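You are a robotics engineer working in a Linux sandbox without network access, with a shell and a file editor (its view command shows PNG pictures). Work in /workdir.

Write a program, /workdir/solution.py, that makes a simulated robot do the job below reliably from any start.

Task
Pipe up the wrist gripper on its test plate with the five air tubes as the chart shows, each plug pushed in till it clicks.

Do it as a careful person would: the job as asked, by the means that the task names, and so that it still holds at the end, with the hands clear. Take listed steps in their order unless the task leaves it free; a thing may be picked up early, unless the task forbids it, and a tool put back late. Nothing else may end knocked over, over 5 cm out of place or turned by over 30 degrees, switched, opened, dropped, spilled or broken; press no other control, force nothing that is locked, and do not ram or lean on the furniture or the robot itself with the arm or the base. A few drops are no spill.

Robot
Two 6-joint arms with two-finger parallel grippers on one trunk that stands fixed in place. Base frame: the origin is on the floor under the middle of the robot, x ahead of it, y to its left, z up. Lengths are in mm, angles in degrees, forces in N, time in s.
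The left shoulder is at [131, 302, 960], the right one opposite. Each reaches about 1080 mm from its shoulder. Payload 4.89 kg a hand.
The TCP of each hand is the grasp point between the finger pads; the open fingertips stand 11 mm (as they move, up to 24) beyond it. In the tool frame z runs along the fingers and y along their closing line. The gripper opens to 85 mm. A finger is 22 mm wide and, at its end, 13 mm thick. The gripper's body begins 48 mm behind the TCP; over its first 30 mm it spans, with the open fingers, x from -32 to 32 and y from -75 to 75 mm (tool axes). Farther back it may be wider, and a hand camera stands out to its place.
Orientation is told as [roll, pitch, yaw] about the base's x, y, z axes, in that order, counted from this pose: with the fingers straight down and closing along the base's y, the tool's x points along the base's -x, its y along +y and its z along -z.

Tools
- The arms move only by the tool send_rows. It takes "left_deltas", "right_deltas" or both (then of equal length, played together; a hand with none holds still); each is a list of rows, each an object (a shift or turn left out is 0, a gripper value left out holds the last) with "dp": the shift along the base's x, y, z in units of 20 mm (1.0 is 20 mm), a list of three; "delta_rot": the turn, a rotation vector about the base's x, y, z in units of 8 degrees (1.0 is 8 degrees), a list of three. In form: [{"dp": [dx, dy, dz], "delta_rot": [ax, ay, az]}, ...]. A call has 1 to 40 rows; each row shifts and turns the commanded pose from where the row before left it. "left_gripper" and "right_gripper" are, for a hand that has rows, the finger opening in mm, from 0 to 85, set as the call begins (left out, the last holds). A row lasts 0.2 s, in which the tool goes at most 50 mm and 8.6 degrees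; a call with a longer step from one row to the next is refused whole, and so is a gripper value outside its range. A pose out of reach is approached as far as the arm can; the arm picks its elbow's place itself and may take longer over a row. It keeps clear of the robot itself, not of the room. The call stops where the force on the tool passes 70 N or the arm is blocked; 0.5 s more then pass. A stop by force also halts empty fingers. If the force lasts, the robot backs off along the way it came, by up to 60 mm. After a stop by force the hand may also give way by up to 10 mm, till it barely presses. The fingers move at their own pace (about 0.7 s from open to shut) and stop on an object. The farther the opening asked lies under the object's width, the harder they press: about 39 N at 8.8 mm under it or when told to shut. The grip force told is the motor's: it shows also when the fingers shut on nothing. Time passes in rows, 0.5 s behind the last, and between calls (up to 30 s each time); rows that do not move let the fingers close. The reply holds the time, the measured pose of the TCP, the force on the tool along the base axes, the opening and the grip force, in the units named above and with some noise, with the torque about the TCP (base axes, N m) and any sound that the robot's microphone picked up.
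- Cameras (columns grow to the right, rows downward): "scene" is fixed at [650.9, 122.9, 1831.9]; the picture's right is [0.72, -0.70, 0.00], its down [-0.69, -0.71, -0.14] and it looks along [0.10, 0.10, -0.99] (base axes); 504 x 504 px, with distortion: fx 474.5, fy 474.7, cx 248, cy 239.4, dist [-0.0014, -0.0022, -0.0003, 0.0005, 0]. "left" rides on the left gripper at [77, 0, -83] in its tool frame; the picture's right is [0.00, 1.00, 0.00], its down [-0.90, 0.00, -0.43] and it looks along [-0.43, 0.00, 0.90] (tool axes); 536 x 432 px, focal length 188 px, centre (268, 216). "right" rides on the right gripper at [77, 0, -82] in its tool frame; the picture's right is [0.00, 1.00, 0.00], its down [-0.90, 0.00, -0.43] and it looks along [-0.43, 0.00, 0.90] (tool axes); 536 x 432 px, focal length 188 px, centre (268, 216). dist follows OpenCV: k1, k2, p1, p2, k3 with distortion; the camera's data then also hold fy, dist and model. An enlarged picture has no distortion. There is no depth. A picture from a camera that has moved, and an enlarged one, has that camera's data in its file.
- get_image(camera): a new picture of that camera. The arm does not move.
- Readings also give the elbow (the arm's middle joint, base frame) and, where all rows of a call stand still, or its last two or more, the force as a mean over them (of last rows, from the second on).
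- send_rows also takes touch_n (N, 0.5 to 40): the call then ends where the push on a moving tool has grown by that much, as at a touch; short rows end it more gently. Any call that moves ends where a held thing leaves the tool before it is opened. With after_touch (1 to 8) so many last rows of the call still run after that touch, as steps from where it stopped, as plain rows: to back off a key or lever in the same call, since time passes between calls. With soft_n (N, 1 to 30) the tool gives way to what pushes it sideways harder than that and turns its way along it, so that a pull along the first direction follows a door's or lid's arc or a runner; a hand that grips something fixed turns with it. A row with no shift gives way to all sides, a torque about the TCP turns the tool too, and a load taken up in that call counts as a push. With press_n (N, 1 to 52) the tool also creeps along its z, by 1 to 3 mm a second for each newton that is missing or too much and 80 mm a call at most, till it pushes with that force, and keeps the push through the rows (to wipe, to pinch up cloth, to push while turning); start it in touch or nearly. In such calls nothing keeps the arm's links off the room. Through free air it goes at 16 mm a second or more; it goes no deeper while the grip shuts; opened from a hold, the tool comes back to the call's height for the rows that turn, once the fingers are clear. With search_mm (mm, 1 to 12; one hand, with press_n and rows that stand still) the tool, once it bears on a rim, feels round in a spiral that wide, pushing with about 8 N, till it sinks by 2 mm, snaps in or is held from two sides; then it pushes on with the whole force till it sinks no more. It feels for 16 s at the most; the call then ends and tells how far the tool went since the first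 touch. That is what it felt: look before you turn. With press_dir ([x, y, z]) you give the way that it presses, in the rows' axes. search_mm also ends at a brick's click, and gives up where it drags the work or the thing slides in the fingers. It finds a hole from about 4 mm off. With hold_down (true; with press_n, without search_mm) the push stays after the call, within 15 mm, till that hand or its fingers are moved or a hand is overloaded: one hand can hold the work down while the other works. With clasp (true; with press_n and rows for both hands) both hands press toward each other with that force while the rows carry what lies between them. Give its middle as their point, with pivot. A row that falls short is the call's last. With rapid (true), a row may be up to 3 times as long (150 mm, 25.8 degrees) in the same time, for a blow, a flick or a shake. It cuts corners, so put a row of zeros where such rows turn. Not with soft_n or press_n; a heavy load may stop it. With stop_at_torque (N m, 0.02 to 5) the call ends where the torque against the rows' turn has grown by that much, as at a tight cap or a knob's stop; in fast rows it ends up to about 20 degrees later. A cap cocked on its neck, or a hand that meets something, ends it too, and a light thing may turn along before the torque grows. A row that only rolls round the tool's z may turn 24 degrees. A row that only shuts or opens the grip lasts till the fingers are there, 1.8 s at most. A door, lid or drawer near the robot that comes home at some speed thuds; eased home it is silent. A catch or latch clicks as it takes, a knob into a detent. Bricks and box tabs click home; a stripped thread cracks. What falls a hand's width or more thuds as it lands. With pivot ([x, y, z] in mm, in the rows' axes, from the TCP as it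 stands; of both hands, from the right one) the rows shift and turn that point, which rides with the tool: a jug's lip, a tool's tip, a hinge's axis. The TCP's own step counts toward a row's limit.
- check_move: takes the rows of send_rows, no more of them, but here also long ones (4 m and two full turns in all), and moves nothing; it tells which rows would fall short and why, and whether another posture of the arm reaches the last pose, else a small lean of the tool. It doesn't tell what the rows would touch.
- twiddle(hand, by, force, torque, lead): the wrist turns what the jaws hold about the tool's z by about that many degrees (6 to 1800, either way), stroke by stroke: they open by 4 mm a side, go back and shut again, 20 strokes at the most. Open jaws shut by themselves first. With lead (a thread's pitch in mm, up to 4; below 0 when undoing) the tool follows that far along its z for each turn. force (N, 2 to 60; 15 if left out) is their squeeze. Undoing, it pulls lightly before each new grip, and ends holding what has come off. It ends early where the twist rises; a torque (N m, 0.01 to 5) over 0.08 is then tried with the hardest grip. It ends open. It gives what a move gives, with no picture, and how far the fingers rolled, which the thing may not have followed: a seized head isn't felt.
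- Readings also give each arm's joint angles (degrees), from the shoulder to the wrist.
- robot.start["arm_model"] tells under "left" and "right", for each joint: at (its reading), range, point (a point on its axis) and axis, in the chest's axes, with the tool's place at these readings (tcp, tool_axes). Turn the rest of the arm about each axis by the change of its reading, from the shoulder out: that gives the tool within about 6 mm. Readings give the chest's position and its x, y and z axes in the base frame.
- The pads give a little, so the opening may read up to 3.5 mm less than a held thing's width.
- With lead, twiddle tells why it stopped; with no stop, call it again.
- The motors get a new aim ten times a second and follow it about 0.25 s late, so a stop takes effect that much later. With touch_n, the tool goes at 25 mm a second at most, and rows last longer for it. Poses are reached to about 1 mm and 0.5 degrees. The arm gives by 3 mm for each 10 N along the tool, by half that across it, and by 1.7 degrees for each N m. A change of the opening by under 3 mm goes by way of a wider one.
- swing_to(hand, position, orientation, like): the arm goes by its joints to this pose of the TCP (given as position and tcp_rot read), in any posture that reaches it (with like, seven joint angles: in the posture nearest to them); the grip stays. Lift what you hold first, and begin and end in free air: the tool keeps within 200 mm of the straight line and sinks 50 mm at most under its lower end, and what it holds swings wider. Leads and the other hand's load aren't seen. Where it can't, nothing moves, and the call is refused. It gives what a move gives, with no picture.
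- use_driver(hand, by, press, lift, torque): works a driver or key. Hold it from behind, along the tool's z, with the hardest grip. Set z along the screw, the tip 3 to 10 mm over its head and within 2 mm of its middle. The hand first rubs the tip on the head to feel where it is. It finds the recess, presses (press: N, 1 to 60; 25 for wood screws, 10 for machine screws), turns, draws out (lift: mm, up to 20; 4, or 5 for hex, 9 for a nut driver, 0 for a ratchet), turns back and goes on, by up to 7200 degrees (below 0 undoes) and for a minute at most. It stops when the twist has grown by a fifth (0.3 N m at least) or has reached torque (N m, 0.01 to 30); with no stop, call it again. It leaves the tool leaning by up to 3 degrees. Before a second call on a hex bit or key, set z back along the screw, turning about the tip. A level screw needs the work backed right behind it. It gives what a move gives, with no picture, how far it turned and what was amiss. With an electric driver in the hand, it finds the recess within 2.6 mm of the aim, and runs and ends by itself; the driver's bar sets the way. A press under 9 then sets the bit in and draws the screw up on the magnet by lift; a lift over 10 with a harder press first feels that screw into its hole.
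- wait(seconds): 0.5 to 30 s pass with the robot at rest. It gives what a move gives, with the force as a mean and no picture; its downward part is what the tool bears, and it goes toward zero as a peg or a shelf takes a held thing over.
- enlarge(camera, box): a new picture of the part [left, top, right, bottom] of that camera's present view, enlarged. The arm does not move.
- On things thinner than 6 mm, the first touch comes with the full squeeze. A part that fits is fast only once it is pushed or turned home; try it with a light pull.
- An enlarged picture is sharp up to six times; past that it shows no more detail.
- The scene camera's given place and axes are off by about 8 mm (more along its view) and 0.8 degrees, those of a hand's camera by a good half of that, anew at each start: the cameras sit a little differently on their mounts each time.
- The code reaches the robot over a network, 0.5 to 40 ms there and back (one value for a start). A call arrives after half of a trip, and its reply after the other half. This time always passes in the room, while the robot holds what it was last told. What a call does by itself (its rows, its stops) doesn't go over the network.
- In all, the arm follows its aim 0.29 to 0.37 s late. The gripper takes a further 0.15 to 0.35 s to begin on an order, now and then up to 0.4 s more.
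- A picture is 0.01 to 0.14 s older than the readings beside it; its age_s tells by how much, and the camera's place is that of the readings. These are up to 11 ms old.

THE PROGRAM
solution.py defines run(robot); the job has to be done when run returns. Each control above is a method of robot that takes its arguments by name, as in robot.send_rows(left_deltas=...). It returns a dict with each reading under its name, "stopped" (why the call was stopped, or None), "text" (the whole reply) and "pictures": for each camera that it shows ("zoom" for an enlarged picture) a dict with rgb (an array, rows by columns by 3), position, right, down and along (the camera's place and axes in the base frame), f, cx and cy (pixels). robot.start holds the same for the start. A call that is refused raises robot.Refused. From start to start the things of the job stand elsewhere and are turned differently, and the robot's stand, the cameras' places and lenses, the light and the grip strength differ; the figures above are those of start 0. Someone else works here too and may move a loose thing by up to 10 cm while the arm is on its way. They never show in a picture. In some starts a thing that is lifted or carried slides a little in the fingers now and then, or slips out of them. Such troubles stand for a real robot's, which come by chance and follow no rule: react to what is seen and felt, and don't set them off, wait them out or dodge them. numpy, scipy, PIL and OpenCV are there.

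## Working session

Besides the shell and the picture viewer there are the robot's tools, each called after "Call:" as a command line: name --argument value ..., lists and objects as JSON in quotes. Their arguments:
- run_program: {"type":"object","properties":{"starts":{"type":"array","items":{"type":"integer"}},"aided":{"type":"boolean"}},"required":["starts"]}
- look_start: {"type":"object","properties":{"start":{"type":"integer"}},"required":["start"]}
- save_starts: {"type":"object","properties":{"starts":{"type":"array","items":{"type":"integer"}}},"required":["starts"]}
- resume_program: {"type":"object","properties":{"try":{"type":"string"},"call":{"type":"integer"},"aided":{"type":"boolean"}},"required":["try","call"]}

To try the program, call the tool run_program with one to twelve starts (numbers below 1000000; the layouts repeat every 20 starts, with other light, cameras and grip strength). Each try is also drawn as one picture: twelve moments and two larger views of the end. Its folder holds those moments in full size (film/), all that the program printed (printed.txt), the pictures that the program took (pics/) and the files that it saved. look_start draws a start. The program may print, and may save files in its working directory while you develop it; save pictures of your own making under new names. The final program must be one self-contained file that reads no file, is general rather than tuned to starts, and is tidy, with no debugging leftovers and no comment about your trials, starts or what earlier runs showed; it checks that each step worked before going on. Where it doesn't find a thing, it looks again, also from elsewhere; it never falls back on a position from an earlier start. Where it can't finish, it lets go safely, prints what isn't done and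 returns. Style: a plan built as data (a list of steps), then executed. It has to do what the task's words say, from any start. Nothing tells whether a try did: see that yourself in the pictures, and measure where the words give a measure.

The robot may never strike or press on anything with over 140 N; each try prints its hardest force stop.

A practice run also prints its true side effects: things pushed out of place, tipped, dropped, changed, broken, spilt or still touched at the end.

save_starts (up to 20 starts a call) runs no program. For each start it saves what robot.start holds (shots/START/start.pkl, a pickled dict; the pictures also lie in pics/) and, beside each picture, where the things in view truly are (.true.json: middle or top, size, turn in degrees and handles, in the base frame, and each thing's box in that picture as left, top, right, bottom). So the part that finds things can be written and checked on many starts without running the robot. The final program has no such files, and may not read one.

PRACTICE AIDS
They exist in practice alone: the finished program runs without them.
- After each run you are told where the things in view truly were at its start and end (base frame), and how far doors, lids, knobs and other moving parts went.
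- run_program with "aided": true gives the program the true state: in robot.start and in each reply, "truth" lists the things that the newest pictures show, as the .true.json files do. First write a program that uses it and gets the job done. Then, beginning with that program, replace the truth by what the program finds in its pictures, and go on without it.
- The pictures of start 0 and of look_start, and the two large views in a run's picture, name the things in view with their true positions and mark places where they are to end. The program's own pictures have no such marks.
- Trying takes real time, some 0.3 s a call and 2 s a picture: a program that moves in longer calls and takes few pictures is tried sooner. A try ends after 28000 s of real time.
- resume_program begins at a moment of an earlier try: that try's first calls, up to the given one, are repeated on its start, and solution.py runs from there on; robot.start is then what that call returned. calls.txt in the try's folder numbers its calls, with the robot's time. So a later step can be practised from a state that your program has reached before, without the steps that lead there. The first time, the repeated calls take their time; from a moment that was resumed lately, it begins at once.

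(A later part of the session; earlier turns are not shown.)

Call:
run_program --starts '[412,413,414,415,416,417,418,419,420,426,431,421]'

```text
start 412: the program ran to its end; ended at 704 s after 449 calls; force stops 0; side effects: none; picture: runs/057_start412/film.png
truly, at the start (base frame, mm): blue air tube middle [929.0, 464.0, 743.0]; blue tube plug middle [1019.0, 468.0, 747.0], turned -100.0 degrees; blue tube plug middle [1013.0, 430.0, 747.0], turned -100.0 degrees; red air tube middle [675.0, 528.0, 743.0]; red tube plug middle [787.0, 471.0, 747.0], turned -126.0 degrees; red tube plug middle [765.0, 440.0, 747.0], turned -126.0 degrees; yellow air tube middle [778.0, 408.0, 743.0]; yellow tube plug middle [904.0, 425.0, 747.0], turned -96.0 degrees; yellow tube plug middle [900.0, 387.0, 747.0], turned -96.0 degrees; green air tube middle [649.0, -15.0, 743.0]; green tube plug middle [754.0, 63.0, 747.0], turned -62.0 degrees; green tube plug middle [772.0, 29.0, 747.0], turned -62.0 degrees; black air tube middle [831.0, -23.0, 743.0]; black tube plug middle [967.0, -43.0, 747.0], turned -121.0 degrees; black tube plug middle [947.0, -76.0, 747.0], turned -121.0 degrees; knurled collet nut middle [680.0, 704.0, 753.0], turned 180.0 degrees
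truly, at the end (base frame, mm): blue air tube middle [813.0, 254.0, 820.0]; blue tube plug middle [892.0, 228.0, 840.0], turned -90.0 degrees; blue tube plug middle [892.0, 286.0, 840.0], turned -90.0 degrees; red air tube middle [754.0, 209.0, 777.0]; red tube plug middle [892.0, 190.0, 840.0], turned -90.0 degrees; red tube plug middle [808.0, 134.0, 773.0], turned -90.0 degrees; yellow air tube middle [751.0, 162.0, 775.0]; yellow tube plug middle [892.0, 152.0, 840.0], turned -90.0 degrees; yellow tube plug middle [808.0, 92.0, 773.0], turned -90.0 degrees; green air tube middle [744.0, 131.0, 776.0]; green tube plug middle [808.0, 226.0, 773.0], turned -90.0 degrees; green tube plug middle [892.0, 114.0, 840.0], turned -90.0 degrees; black air tube middle [740.0, 136.0, 775.0]; black tube plug middle [808.0, 268.0, 773.0], turned -90.0 degrees; black tube plug middle [892.0, 76.0, 840.0], turned -90.0 degrees; star knob middle [745.0, -380.0, 887.0], turned -90.0 degrees
The black tube to LEFT OPEN: the plug is not in its port.

start 413: the program ran to its end; ended at 754 s after 466 calls; force stops 0; side effects: none; picture: runs/057_start413/film.png
truly, at the start (base frame, mm): blue air tube middle [705.0, 525.0, 745.0]; blue tube plug middle [788.0, 558.0, 747.0], turned -80.0 degrees; blue tube plug middle [798.0, 519.0, 747.0], turned -83.0 degrees; red air tube middle [796.0, 512.0, 743.0]; red tube plug middle [916.0, 476.0, 747.0], turned -116.0 degrees; red tube plug middle [900.0, 441.0, 747.0], turned -116.0 degrees; yellow air tube middle [635.0, 281.0, 742.0]; yellow tube plug middle [757.0, 313.0, 747.0], turned -84.0 degrees; yellow tube plug middle [761.0, 275.0, 747.0], turned -84.0 degrees; green air tube middle [872.0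, -36.0, 743.0]; green tube plug middle [999.0, -9.0, 747.0], turned -90.0 degrees; green tube plug middle [1002.0, -47.0, 747.0], turned -86.0 degrees; black air tube middle [803.0, -46.0, 744.0]; black tube plug middle [936.0, -73.0, 747.0], turned -109.0 degrees; black tube plug middle [923.0, -108.0, 747.0], turned -104.0 degrees; knurled collet nut middle [680.0, 704.0, 753.0], turned 180.0 degrees
truly, at the end (base frame, mm): blue air tube middle [811.0, 255.0, 825.0]; blue tube plug middle [892.0, 228.0, 840.0], turned -91.0 degrees; blue tube plug middle [892.0, 286.0, 840.0], turned -90.0 degrees; red air tube middle [754.0, 208.0, 777.0]; red tube plug middle [892.0, 190.0, 840.0], turned -90.0 degrees; red tube plug middle [808.0, 134.0, 773.0], turned -90.0 degrees; yellow air tube middle [754.0, 167.0, 776.0]; yellow tube plug middle [892.0, 152.0, 840.0], turned -90.0 degrees; yellow tube plug middle [808.0, 92.0, 773.0], turned -90.0 degrees; green air tube middle [744.0, 130.0, 776.0]; green tube plug middle [808.0, 226.0, 773.0], turned -90.0 degrees; green tube plug middle [892.0, 114.0, 840.0], turned -90.0 degrees; black air tube middle [739.0, 143.0, 775.0]; black tube plug middle [808.0, 268.0, 773.0], turned -90.0 degrees; black tube plug middle [892.0, 76.0, 840.0], turned -90.0 degrees; star knob middle [745.0, -380.0, 887.0], turned -90.0 degrees

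start 414: the program ran to its end; ended at 592 s after 383 calls; force stops 0; side effects: none; picture: runs/057_start414/film.png
truly, at the start (base frame, mm): blue air tube middle [915.0, 459.0, 743.0]; blue tube plug middle [983.0, 457.0, 747.0], turned -72.0 degrees; blue tube plug middle [994.0, 420.0, 747.0], turned -72.0 degrees; red air tube middle [739.0, 465.0, 743.0]; red tube plug middle [864.0, 478.0, 747.0], turned -93.0 degrees; red tube plug middle [862.0, 440.0, 747.0], turned -93.0 degrees; yellow air tube middle [721.0, 381.0, 743.0]; yellow tube plug middle [845.0, 404.0, 747.0], turned -88.0 degrees; yellow tube plug middle [846.0, 366.0, 747.0], turned -88.0 degrees; green air tube middle [637.0, 37.0, 742.0]; green tube plug middle [766.0, 56.0, 747.0], turned -90.0 degrees; green tube plug middle [766.0, 19.0, 747.0], turned -90.0 degrees; black air tube middle [756.0, -83.0, 743.0]; black tube plug middle [892.0, -78.0, 747.0], turned -96.0 degrees; black tube plug middle [888.0, -116.0, 747.0], turned -96.0 degrees; white element middle [725.0, -265.0, 776.0], turned -90.0 degrees
truly, at the end (base frame, mm): blue air tube middle [814.0, 247.0, 824.0]; blue tube plug middle [892.0, 228.0, 840.0], turned -90.0 degrees; blue tube plug middle [892.0, 286.0, 840.0], turned -90.0 degrees; red air tube middle [754.0, 208.0, 777.0]; red tube plug middle [892.0, 190.0, 840.0], turned -90.0 degrees; red tube plug middle [808.0, 134.0, 773.0], turned -90.0 degrees; yellow air tube middle [755.0, 167.0, 775.0]; yellow tube plug middle [892.0, 152.0, 840.0], turned -90.0 degrees; yellow tube plug middle [808.0, 92.0, 773.0], turned -90.0 degrees; green air tube middle [745.0, 131.0, 775.0]; green tube plug middle [808.0, 226.0, 773.0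], turned -90.0 degrees; green tube plug middle [892.0, 114.0, 840.0], turned -90.0 degrees; black air tube middle [739.0, 143.0, 775.0]; black tube plug middle [808.0, 268.0, 773.0], turned -90.0 degrees; black tube plug middle [892.0, 76.0, 840.0], turned -90.0 degrees; star knob middle [745.0, -380.0, 887.0], turned -90.0 degrees

start 415: the program ran to its end; ended at 718 s after 414 calls; force stops 0; side effects: none; picture: runs/057_start415/film.png
truly, at the start (base frame, mm): blue air tube middle [844.0, 547.0, 743.0]; blue tube plug middle [935.0, 545.0, 747.0], turned -103.0 degrees; blue tube plug middle [927.0, 508.0, 747.0], turned -103.0 degrees; red air tube middle [891.0, 489.0, 743.0]; red tube plug middle [1000.0, 425.0, 747.0], turned -129.0 degrees; red tube plug middle [976.0, 396.0, 747.0], turned -130.0 degrees; yellow air tube middle [690.0, 424.0, 743.0]; yellow tube plug middle [809.0, 382.0, 747.0], turned -118.0 degrees; yellow tube plug middle [790.0, 348.0, 747.0], turned -118.0 degrees; green air tube middle [740.0, -31.0, 743.0]; green tube plug middle [864.0, -2.0, 747.0], turned -94.0 degrees; green tube plug middle [873.0, -39.0, 747.0], turned -83.0 degrees; black air tube middle [682.0, -50.0, 744.0]; black tube plug middle [820.0, -88.0, 747.0], turned -114.0 degrees; black tube plug middle [784.0, -129.0, 747.0], turned -110.0 degrees; white element middle [725.0, -265.0, 776.0], turned -90.0 degrees
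truly, at the end (base frame, mm): blue air tube middle [811.0, 254.0, 824.0]; blue tube plug middle [892.0, 228.0, 840.0], turned -90.0 degrees; blue tube plug middle [892.0, 286.0, 840.0], turned -90.0 degrees; red air tube middle [755.0, 208.0, 777.0]; red tube plug middle [892.0, 190.0, 840.0], turned -90.0 degrees; red tube plug middle [808.0, 134.0, 773.0], turned -90.0 degrees; yellow air tube middle [755.0, 168.0, 775.0]; yellow tube plug middle [892.0, 152.0, 840.0], turned -90.0 degrees; yellow tube plug middle [808.0, 92.0, 773.0], turned -90.0 degrees; green air tube middle [744.0, 131.0, 776.0]; green tube plug middle [808.0, 226.0, 773.0], turned -90.0 degrees; green tube plug middle [892.0, 114.0, 840.0], turned -90.0 degrees; black air tube middle [739.0, 143.0, 775.0]; black tube plug middle [808.0, 268.0, 773.0], turned -90.0 degrees; black tube plug middle [892.0, 76.0, 840.0], turned -90.0 degrees; star knob middle [745.0, -380.0, 887.0], turned -90.0 degrees

start 416: the program ran to its end; ended at 671 s after 411 calls; force stops 0; side effects: none; picture: runs/057_start416/film.png
truly, at the start (base frame, mm): blue air tube middle [894.0, 384.0, 743.0]; blue tube plug middle [963.0, 446.0, 747.0], turned -59.0 degrees; blue tube plug middle [979.0, 411.0, 747.0], turned -59.0 degrees; red air tube middle [707.0, 497.0, 743.0]; red tube plug middle [829.0, 468.0, 747.0], turned -112.0 degrees; red tube plug middle [815.0, 433.0, 747.0], turned -112.0 degrees; yellow air tube middle [786.0, 358.0, 743.0]; yellow tube plug middle [898.0, 421.0, 747.0], turned -70.0 degrees; yellow tube plug middle [908.0, 378.0, 747.0], turned -69.0 degrees; green air tube middle [793.0, 4.0, 744.0]; green tube plug middle [924.0, 8.0, 747.0],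 turned -94.0 degrees; green tube plug middle [920.0, -17.0, 747.0], turned -91.0 degrees; black air tube middle [819.0, -59.0, 744.0]; black tube plug middle [949.0, -100.0, 747.0], turned -112.0 degrees; black tube plug middle [930.0, -134.0, 747.0], turned -119.0 degrees; star knob middle [745.0, -380.0, 887.0], turned -90.0 degrees
truly, at the end (base frame, mm): blue air tube middle [812.0, 252.0, 822.0]; blue tube plug middle [892.0, 228.0, 840.0], turned -89.0 degrees; blue tube plug middle [892.0, 286.0, 840.0], turned -90.0 degrees; red air tube middle [755.0, 208.0, 777.0]; red tube plug middle [892.0, 190.0, 840.0], turned -90.0 degrees; red tube plug middle [808.0, 134.0, 773.0], turned -90.0 degrees; yellow air tube middle [757.0, 170.0, 775.0]; yellow tube plug middle [892.0, 152.0, 840.0], turned -90.0 degrees; yellow tube plug middle [808.0, 92.0, 773.0], turned -90.0 degrees; green air tube middle [740.0, 154.0, 774.0]; green tube plug middle [808.0, 226.0, 773.0], turned -90.0 degrees; green tube plug middle [892.0, 114.0, 840.0], turned -90.0 degrees; black air tube middle [752.0, 131.0, 788.0]; black tube plug middle [808.0, 268.0, 773.0], turned -90.0 degrees; black tube plug middle [892.0, 76.0, 840.0], turned -90.0 degrees; star knob middle [745.0, -380.0, 887.0], turned -90.0 degrees

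start 417: the program ran to its end; ended at 592 s after 380 calls; force stops 0; side effects: none; picture: runs/057_start417/film.png
truly, at the start (base frame, mm): blue air tube middle [790.0, 505.0, 743.0]; blue tube plug middle [862.0, 551.0, 747.0], turned -59.0 degrees; blue tube plug middle [882.0, 519.0, 747.0], turned -59.0 degrees; red air tube middle [677.0, 478.0, 743.0]; red tube plug middle [802.0, 460.0, 747.0], turned -107.0 degrees; red tube plug middle [790.0, 424.0, 747.0], turned -107.0 degrees; yellow air tube middle [809.0, 394.0, 743.0]; yellow tube plug middle [927.0, 439.0, 747.0], turned -82.0 degrees; yellow tube plug middle [933.0, 401.0, 747.0], turned -82.0 degrees; green air tube middle [846.0, 5.0, 746.0]; green tube plug middle [970.0, -34.0, 747.0], turned -118.0 degrees; green tube plug middle [952.0, -67.0, 747.0], turned -118.0 degrees; black air tube middle [723.0, -52.0, 743.0]; black tube plug middle [851.0, -96.0, 747.0], turned -117.0 degrees; black tube plug middle [834.0, -130.0, 747.0], turned -117.0 degrees; white element middle [725.0, -265.0, 776.0], turned -90.0 degrees
truly, at the end (base frame, mm): blue air tube middle [813.0, 249.0, 819.0]; blue tube plug middle [892.0, 228.0, 840.0], turned -91.0 degrees; blue tube plug middle [892.0, 286.0, 840.0], turned -90.0 degrees; red air tube middle [754.0, 208.0, 777.0]; red tube plug middle [892.0, 190.0, 840.0], turned -90.0 degrees; red tube plug middle [808.0, 134.0, 773.0], turned -90.0 degrees; yellow air tube middle [752.0, 163.0, 776.0]; yellow tube plug middle [892.0, 152.0, 840.0], turned -90.0 degrees; yellow tube plug middle [808.0, 92.0, 773.0], turned -90.0 degrees; green air tube middle [742.0, 131.0, 777.0]; green tube plug middle [808.0, 226.0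, 773.0], turned -90.0 degrees; green tube plug middle [892.0, 114.0, 840.0], turned -90.0 degrees; black air tube middle [738.0, 144.0, 776.0]; black tube plug middle [808.0, 268.0, 773.0], turned -90.0 degrees; black tube plug middle [892.0, 76.0, 840.0], turned -90.0 degrees; star knob middle [745.0, -380.0, 887.0], turned -90.0 degrees

start 418: the program ran to its end; ended at 910 s after 553 calls; force stops 0; side effects: none; picture: runs/057_start418/film.png
truly, at the start (base frame, mm): blue air tube middle [814.0, 567.0, 743.0]; blue tube plug middle [905.0, 560.0, 747.0], turned -106.0 degrees; blue tube plug middle [894.0, 524.0, 747.0], turned -106.0 degrees; red air tube middle [879.0, 511.0, 743.0]; red tube plug middle [989.0, 454.0, 747.0], turned -123.0 degrees; red tube plug middle [968.0, 422.0, 747.0], turned -123.0 degrees; yellow air tube middle [773.0, 414.0, 743.0]; yellow tube plug middle [895.0, 445.0, 747.0], turned -84.0 degrees; yellow tube plug middle [898.0, 407.0, 747.0], turned -84.0 degrees; green air tube middle [860.0, -7.0, 743.0]; green tube plug middle [989.0, 12.0, 747.0], turned -90.0 degrees; green tube plug middle [989.0, -26.0, 747.0], turned -90.0 degrees; black air tube middle [836.0, -109.0, 743.0]; black tube plug middle [971.0, -96.0, 747.0], turned -93.0 degrees; black tube plug middle [970.0, -134.0, 747.0], turned -93.0 degrees; white element middle [725.0, -265.0, 776.0], turned -90.0 degrees
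truly, at the end (base frame, mm): blue air tube middle [812.0, 254.0, 822.0]; blue tube plug middle [892.0, 228.0, 840.0], turned -90.0 degrees; blue tube plug middle [892.0, 286.0, 840.0], turned -90.0 degrees; red air tube middle [754.0, 211.0, 777.0]; red tube plug middle [892.0, 190.0, 840.0], turned -90.0 degrees; red tube plug middle [808.0, 134.0, 773.0], turned -90.0 degrees; yellow air tube middle [752.0, 163.0, 776.0]; yellow tube plug middle [892.0, 152.0, 840.0], turned -90.0 degrees; yellow tube plug middle [808.0, 92.0, 773.0], turned -90.0 degrees; green air tube middle [743.0, 132.0, 777.0]; green tube plug middle [808.0, 226.0, 773.0], turned -90.0 degrees; green tube plug middle [892.0, 114.0, 840.0], turned -90.0 degrees; black air tube middle [738.0, 143.0, 776.0]; black tube plug middle [808.0, 268.0, 773.0], turned -90.0 degrees; black tube plug middle [892.0, 76.0, 840.0], turned -90.0 degrees; star knob middle [745.0, -380.0, 887.0], turned -90.0 degrees
Taking the green tube: the hand does not get at the plug.
The blue tube to AIR: the hand was stopped on its way.
Taking the blue tube: the fingers met something on the way down.

start 419: the program ran to its end; ended at 531 s after 338 calls; force stops 0; side effects: none; picture: runs/057_start419/film.png
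truly, at the start (base frame, mm): blue air tube middle [731.0, 569.0, 743.0]; blue tube plug middle [813.0, 531.0, 747.0], turned -127.0 degrees; blue tube plug middle [790.0, 500.0, 747.0], turned -127.0 degrees; red air tube middle [871.0, 476.0, 743.0]; red tube plug middle [998.0, 494.0, 747.0], turned -100.0 degrees; red tube plug middle [992.0, 456.0, 747.0], turned -100.0 degrees; yellow air tube middle [817.0, 346.0, 743.0]; yellow tube plug middle [917.0, 416.0, 747.0], turned -54.0 degrees; yellow tube plug middle [939.0, 385.0, 747.0], turned -54.0 degrees; green air tube middle [680.0, 57.0, 743.0]; green tube plug middle [797.0, -2.0, 747.0], turned -125.0 degrees; green tube plug middle [775.0, -33.0, 747.0], turned -125.0 degrees; black air tube middle [723.0, -57.0, 743.0]; black tube plug middle [846.0, -114.0, 747.0], turned -123.0 degrees; black tube plug middle [826.0, -146.0, 747.0], turned -123.0 degrees; white element middle [725.0, -265.0, 776.0], turned -90.0 degrees
truly, at the end (base frame, mm): blue air tube middle [812.0, 252.0, 823.0]; blue tube plug middle [892.0, 228.0, 840.0], turned -90.0 degrees; blue tube plug middle [892.0, 286.0, 840.0], turned -90.0 degrees; red air tube middle [750.0, 200.0, 777.0]; red tube plug middle [892.0, 190.0, 840.0], turned -90.0 degrees; red tube plug middle [808.0, 134.0, 773.0], turned -90.0 degrees; yellow air tube middle [764.0, 177.0, 775.0]; yellow tube plug middle [892.0, 152.0, 840.0], turned -90.0 degrees; yellow tube plug middle [808.0, 92.0, 773.0], turned -90.0 degrees; green air tube middle [744.0, 131.0, 776.0]; green tube plug middle [808.0, 226.0, 773.0], turned -90.0 degrees; green tube plug middle [892.0, 114.0, 840.0], turned -90.0 degrees; black air tube middle [739.0, 143.0,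 775.0]; black tube plug middle [808.0, 268.0, 773.0], turned -90.0 degrees; black tube plug middle [892.0, 76.0, 840.0], turned -90.0 degrees; star knob middle [745.0, -380.0, 887.0], turned -90.0 degrees

start 420: the program ran to its end; ended at 626 s after 388 calls; force stops 0; side effects: none; picture: runs/057_start420/film.png
truly, at the start (base frame, mm): blue air tube middle [732.0, 520.0, 743.0]; blue tube plug middle [818.0, 548.0, 747.0], turned -84.0 degrees; blue tube plug middle [822.0, 510.0, 747.0], turned -84.0 degrees; red air tube middle [864.0, 475.0, 743.0]; red tube plug middle [988.0, 495.0, 747.0], turned -90.0 degrees; red tube plug middle [988.0, 457.0, 747.0], turned -90.0 degrees; yellow air tube middle [725.0, 432.0, 743.0]; yellow tube plug middle [847.0, 403.0, 747.0], turned -112.0 degrees; yellow tube plug middle [833.0, 367.0, 747.0], turned -112.0 degrees; green air tube middle [860.0, -14.0, 745.0]; green tube plug middle [981.0, 19.0, 747.0], turned -87.0 degrees; green tube plug middle [995.0, -24.0, 747.0], turned -87.0 degrees; black air tube middle [878.0, -56.0, 744.0]; black tube plug middle [1011.0, -96.0, 747.0], turned -114.0 degrees; black tube plug middle [986.0, -130.0, 747.0], turned -109.0 degrees; star knob middle [745.0, -380.0, 887.0], turned -90.0 degrees
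truly, at the end (base frame, mm): blue air tube middle [812.0, 252.0, 823.0]; blue tube plug middle [892.0, 228.0, 840.0], turned -91.0 degrees; blue tube plug middle [892.0, 286.0, 840.0], turned -90.0 degrees; red air tube middle [755.0, 208.0, 776.0]; red tube plug middle [892.0, 190.0, 840.0], turned -90.0 degrees; red tube plug middle [808.0, 134.0, 773.0], turned -90.0 degrees; yellow air tube middle [755.0, 168.0, 775.0]; yellow tube plug middle [892.0, 152.0, 840.0], turned -90.0 degrees; yellow tube plug middle [808.0, 92.0, 773.0], turned -90.0 degrees; green air tube middle [741.0, 154.0, 774.0]; green tube plug middle [808.0, 226.0, 773.0], turned -90.0 degrees; green tube plug middle [892.0, 114.0, 840.0], turned -90.0 degrees; black air tube middle [753.0, 130.0, 787.0]; black tube plug middle [808.0, 268.0, 773.0], turned -90.0 degrees; black tube plug middle [892.0, 76.0, 840.0], turned -90.0 degrees; star knob middle [745.0, -380.0, 887.0], turned -90.0 degrees

start 426: the program ran to its end; ended at 653 s after 412 calls; force stops 0; side effects: none; picture: runs/057_start426/film.png
truly, at the start (base frame, mm): blue air tube middle [885.0, 565.0, 743.0]; blue tube plug middle [975.0, 577.0, 747.0], turned -95.0 degrees; blue tube plug middle [972.0, 539.0, 747.0], turned -95.0 degrees; red air tube middle [855.0, 511.0, 743.0]; red tube plug middle [977.0, 478.0, 747.0], turned -114.0 degrees; red tube plug middle [961.0, 443.0, 747.0], turned -114.0 degrees; yellow air tube middle [718.0, 415.0, 743.0]; yellow tube plug middle [841.0, 442.0, 747.0], turned -86.0 degrees; yellow tube plug middle [843.0, 404.0, 747.0], turned -86.0 degrees; green air tube middle [635.0, 178.0, 742.0]; green tube plug middle [762.0, 148.0, 747.0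], turned -112.0 degrees; green tube plug middle [748.0, 112.0, 747.0], turned -112.0 degrees; black air tube middle [895.0, -92.0, 743.0]; black tube plug middle [1015.0, -29.0, 747.0], turned -70.0 degrees; black tube plug middle [1028.0, -64.0, 747.0], turned -70.0 degrees; white element middle [725.0, -215.0, 776.0], turned -90.0 degrees
truly, at the end (base frame, mm): blue air tube middle [813.0, 303.0, 821.0]; blue tube plug middle [892.0, 278.0, 840.0], turned -90.0 degrees; blue tube plug middle [892.0, 336.0, 840.0], turned -90.0 degrees; red air tube middle [754.0, 258.0, 777.0]; red tube plug middle [892.0, 240.0, 840.0], turned -90.0 degrees; red tube plug middle [808.0, 184.0, 773.0], turned -90.0 degrees; yellow air tube middle [754.0, 217.0, 776.0]; yellow tube plug middle [892.0, 202.0, 840.0], turned -90.0 degrees; yellow tube plug middle [808.0, 142.0, 773.0], turned -90.0 degrees; green air tube middle [744.0, 181.0, 776.0]; green tube plug middle [808.0, 276.0, 773.0], turned -90.0 degrees; green tube plug middle [892.0, 164.0, 840.0], turned -90.0 degrees; black air tube middle [738.0, 192.0, 776.0]; black tube plug middle [808.0, 318.0, 773.0], turned -90.0 degrees; black tube plug middle [892.0, 126.0, 840.0], turned -90.0 degrees; filter canister middle [745.0, -330.0, 827.0], turned -90.0 degrees

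start 431: the program ran to its end; ended at 856 s after 519 calls; force stops 0; side effects: none; picture: runs/057_start431/film.png
truly, at the start (base frame, mm): blue air tube middle [882.0, 504.0, 743.0]; blue tube plug middle [965.0, 532.0, 747.0], turned -76.0 degrees; blue tube plug middle [974.0, 495.0, 747.0], turned -76.0 degrees; red air tube middle [776.0, 456.0, 743.0]; red tube plug middle [901.0, 478.0, 747.0], turned -89.0 degrees; red tube plug middle [900.0, 440.0, 747.0], turned -92.0 degrees; yellow air tube middle [832.0, 428.0, 744.0]; yellow tube plug middle [954.0, 401.0, 747.0], turned -111.0 degrees; yellow tube plug middle [939.0, 361.0, 747.0], turned -116.0 degrees; green air tube middle [668.0, -58.0, 743.0]; green tube plug middle [774.0, 18.0, 747.0], turned -63.0 degrees; green tube plug middle [791.0, -16.0, 747.0], turned -63.0 degrees; black air tube middle [796.0, -44.0, 743.0]; black tube plug middle [928.0, -23.0, 747.0], turned -88.0 degrees; black tube plug middle [929.0, -61.0, 747.0], turned -88.0 degrees; white element middle [725.0, -265.0, 776.0], turned -90.0 degrees
truly, at the end (base frame, mm): blue air tube middle [812.0, 251.0, 822.0]; blue tube plug middle [892.0, 228.0, 840.0], turned -90.0 degrees; blue tube plug middle [892.0, 286.0, 840.0], turned -90.0 degrees; red air tube middle [754.0, 206.0, 779.0]; red tube plug middle [892.0, 190.0, 840.0], turned -90.0 degrees; red tube plug middle [808.0, 134.0, 773.0], turned -90.0 degrees; yellow air tube middle [749.0, 161.0, 776.0]; yellow tube plug middle [892.0, 152.0, 840.0], turned -90.0 degrees; yellow tube plug middle [808.0, 92.0, 773.0], turned -90.0 degrees; green air tube middle [742.0, 132.0, 778.0]; green tube plug middle [808.0, 226.0,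 773.0], turned -90.0 degrees; green tube plug middle [892.0, 114.0, 840.0], turned -90.0 degrees; black air tube middle [736.0, 148.0, 774.0]; black tube plug middle [808.0, 268.0, 773.0], turned -90.0 degrees; black tube plug middle [892.0, 76.0, 840.0], turned -90.0 degrees; star knob middle [745.0, -380.0, 887.0], turned -90.0 degrees
Taking the red tube: the fingers met something on the way down.
Taking the red tube: the fingers met something on the way down.

start 421: the program ran to its end; ended at 619 s after 387 calls; force stops 0; side effects: none; picture: runs/057_start421/film.png
truly, at the start (base frame, mm): blue air tube middle [913.0, 427.0, 743.0]; blue tube plug middle [1004.0, 435.0, 747.0], turned -97.0 degrees; blue tube plug middle [999.0, 397.0, 747.0], turned -97.0 degrees; red air tube middle [773.0, 419.0, 743.0]; red tube plug middle [888.0, 472.0, 747.0], turned -73.0 degrees; red tube plug middle [897.0, 435.0, 747.0], turned -82.0 degrees; yellow air tube middle [763.0, 366.0, 744.0]; yellow tube plug middle [887.0, 379.0, 747.0], turned -88.0 degrees; yellow tube plug middle [888.0, 352.0, 747.0], turned -90.0 degrees; green air tube middle [658.0, 48.0, 744.0]; green tube plug middle [777.0, -8.0, 747.0], turned -124.0 degrees; green tube plug middle [755.0, -37.0, 747.0], turned -122.0 degrees; black air tube middle [714.0, -4.0, 743.0]; black tube plug middle [835.0, -68.0, 747.0], turned -128.0 degrees; black tube plug middle [810.0, -97.0, 747.0], turned -120.0 degrees; white element middle [725.0, -265.0, 776.0], turned -90.0 degrees
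truly, at the end (base frame, mm): blue air tube middle [813.0, 253.0, 821.0]; blue tube plug middle [892.0, 228.0, 840.0], turned -90.0 degrees; blue tube plug middle [892.0, 286.0, 840.0], turned -90.0 degrees; red air tube middle [754.0, 207.0, 777.0]; red tube plug middle [892.0, 190.0, 840.0], turned -90.0 degrees; red tube plug middle [808.0, 134.0, 773.0], turned -90.0 degrees; yellow air tube middle [754.0, 166.0, 776.0]; yellow tube plug middle [892.0, 152.0, 840.0], turned -90.0 degrees; yellow tube plug middle [808.0, 92.0, 773.0], turned -90.0 degrees; green air tube middle [745.0, 129.0, 777.0]; green tube plug middle [808.0, 226.0, 773.0], turned -90.0 degrees; green tube plug middle [892.0, 114.0, 840.0], turned -90.0 degrees; black air tube middle [739.0, 143.0, 776.0]; black tube plug middle [808.0, 268.0, 773.0], turned -90.0 degrees; black tube plug middle [892.0, 76.0, 840.0], turned -90.0 degrees; star knob middle [745.0, -380.0, 887.0], turned -90.0 degrees
```

```bash
cd /workdir; md5sum solution.py final_v3.txt; wc -l solution.py; ls runs | tail -15; ls runs/057_start412; grep -nE "open\(|pickle|json|truth|imwrite|\.save\(" solution.py | head
```

```text
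7944aa6705201650e05c156893205279  solution.py
7944aa6705201650e05c156893205279  final_v3.txt
1652 solution.py
056_start2
056_start4
056_start9
057_start412
057_start413
057_start414
057_start415
057_start416
057_start417
057_start418
057_start419
057_start420
057_start421
057_start426
057_start431
calls.txt
film
film.png
pics
printed.txt
solution.py
```

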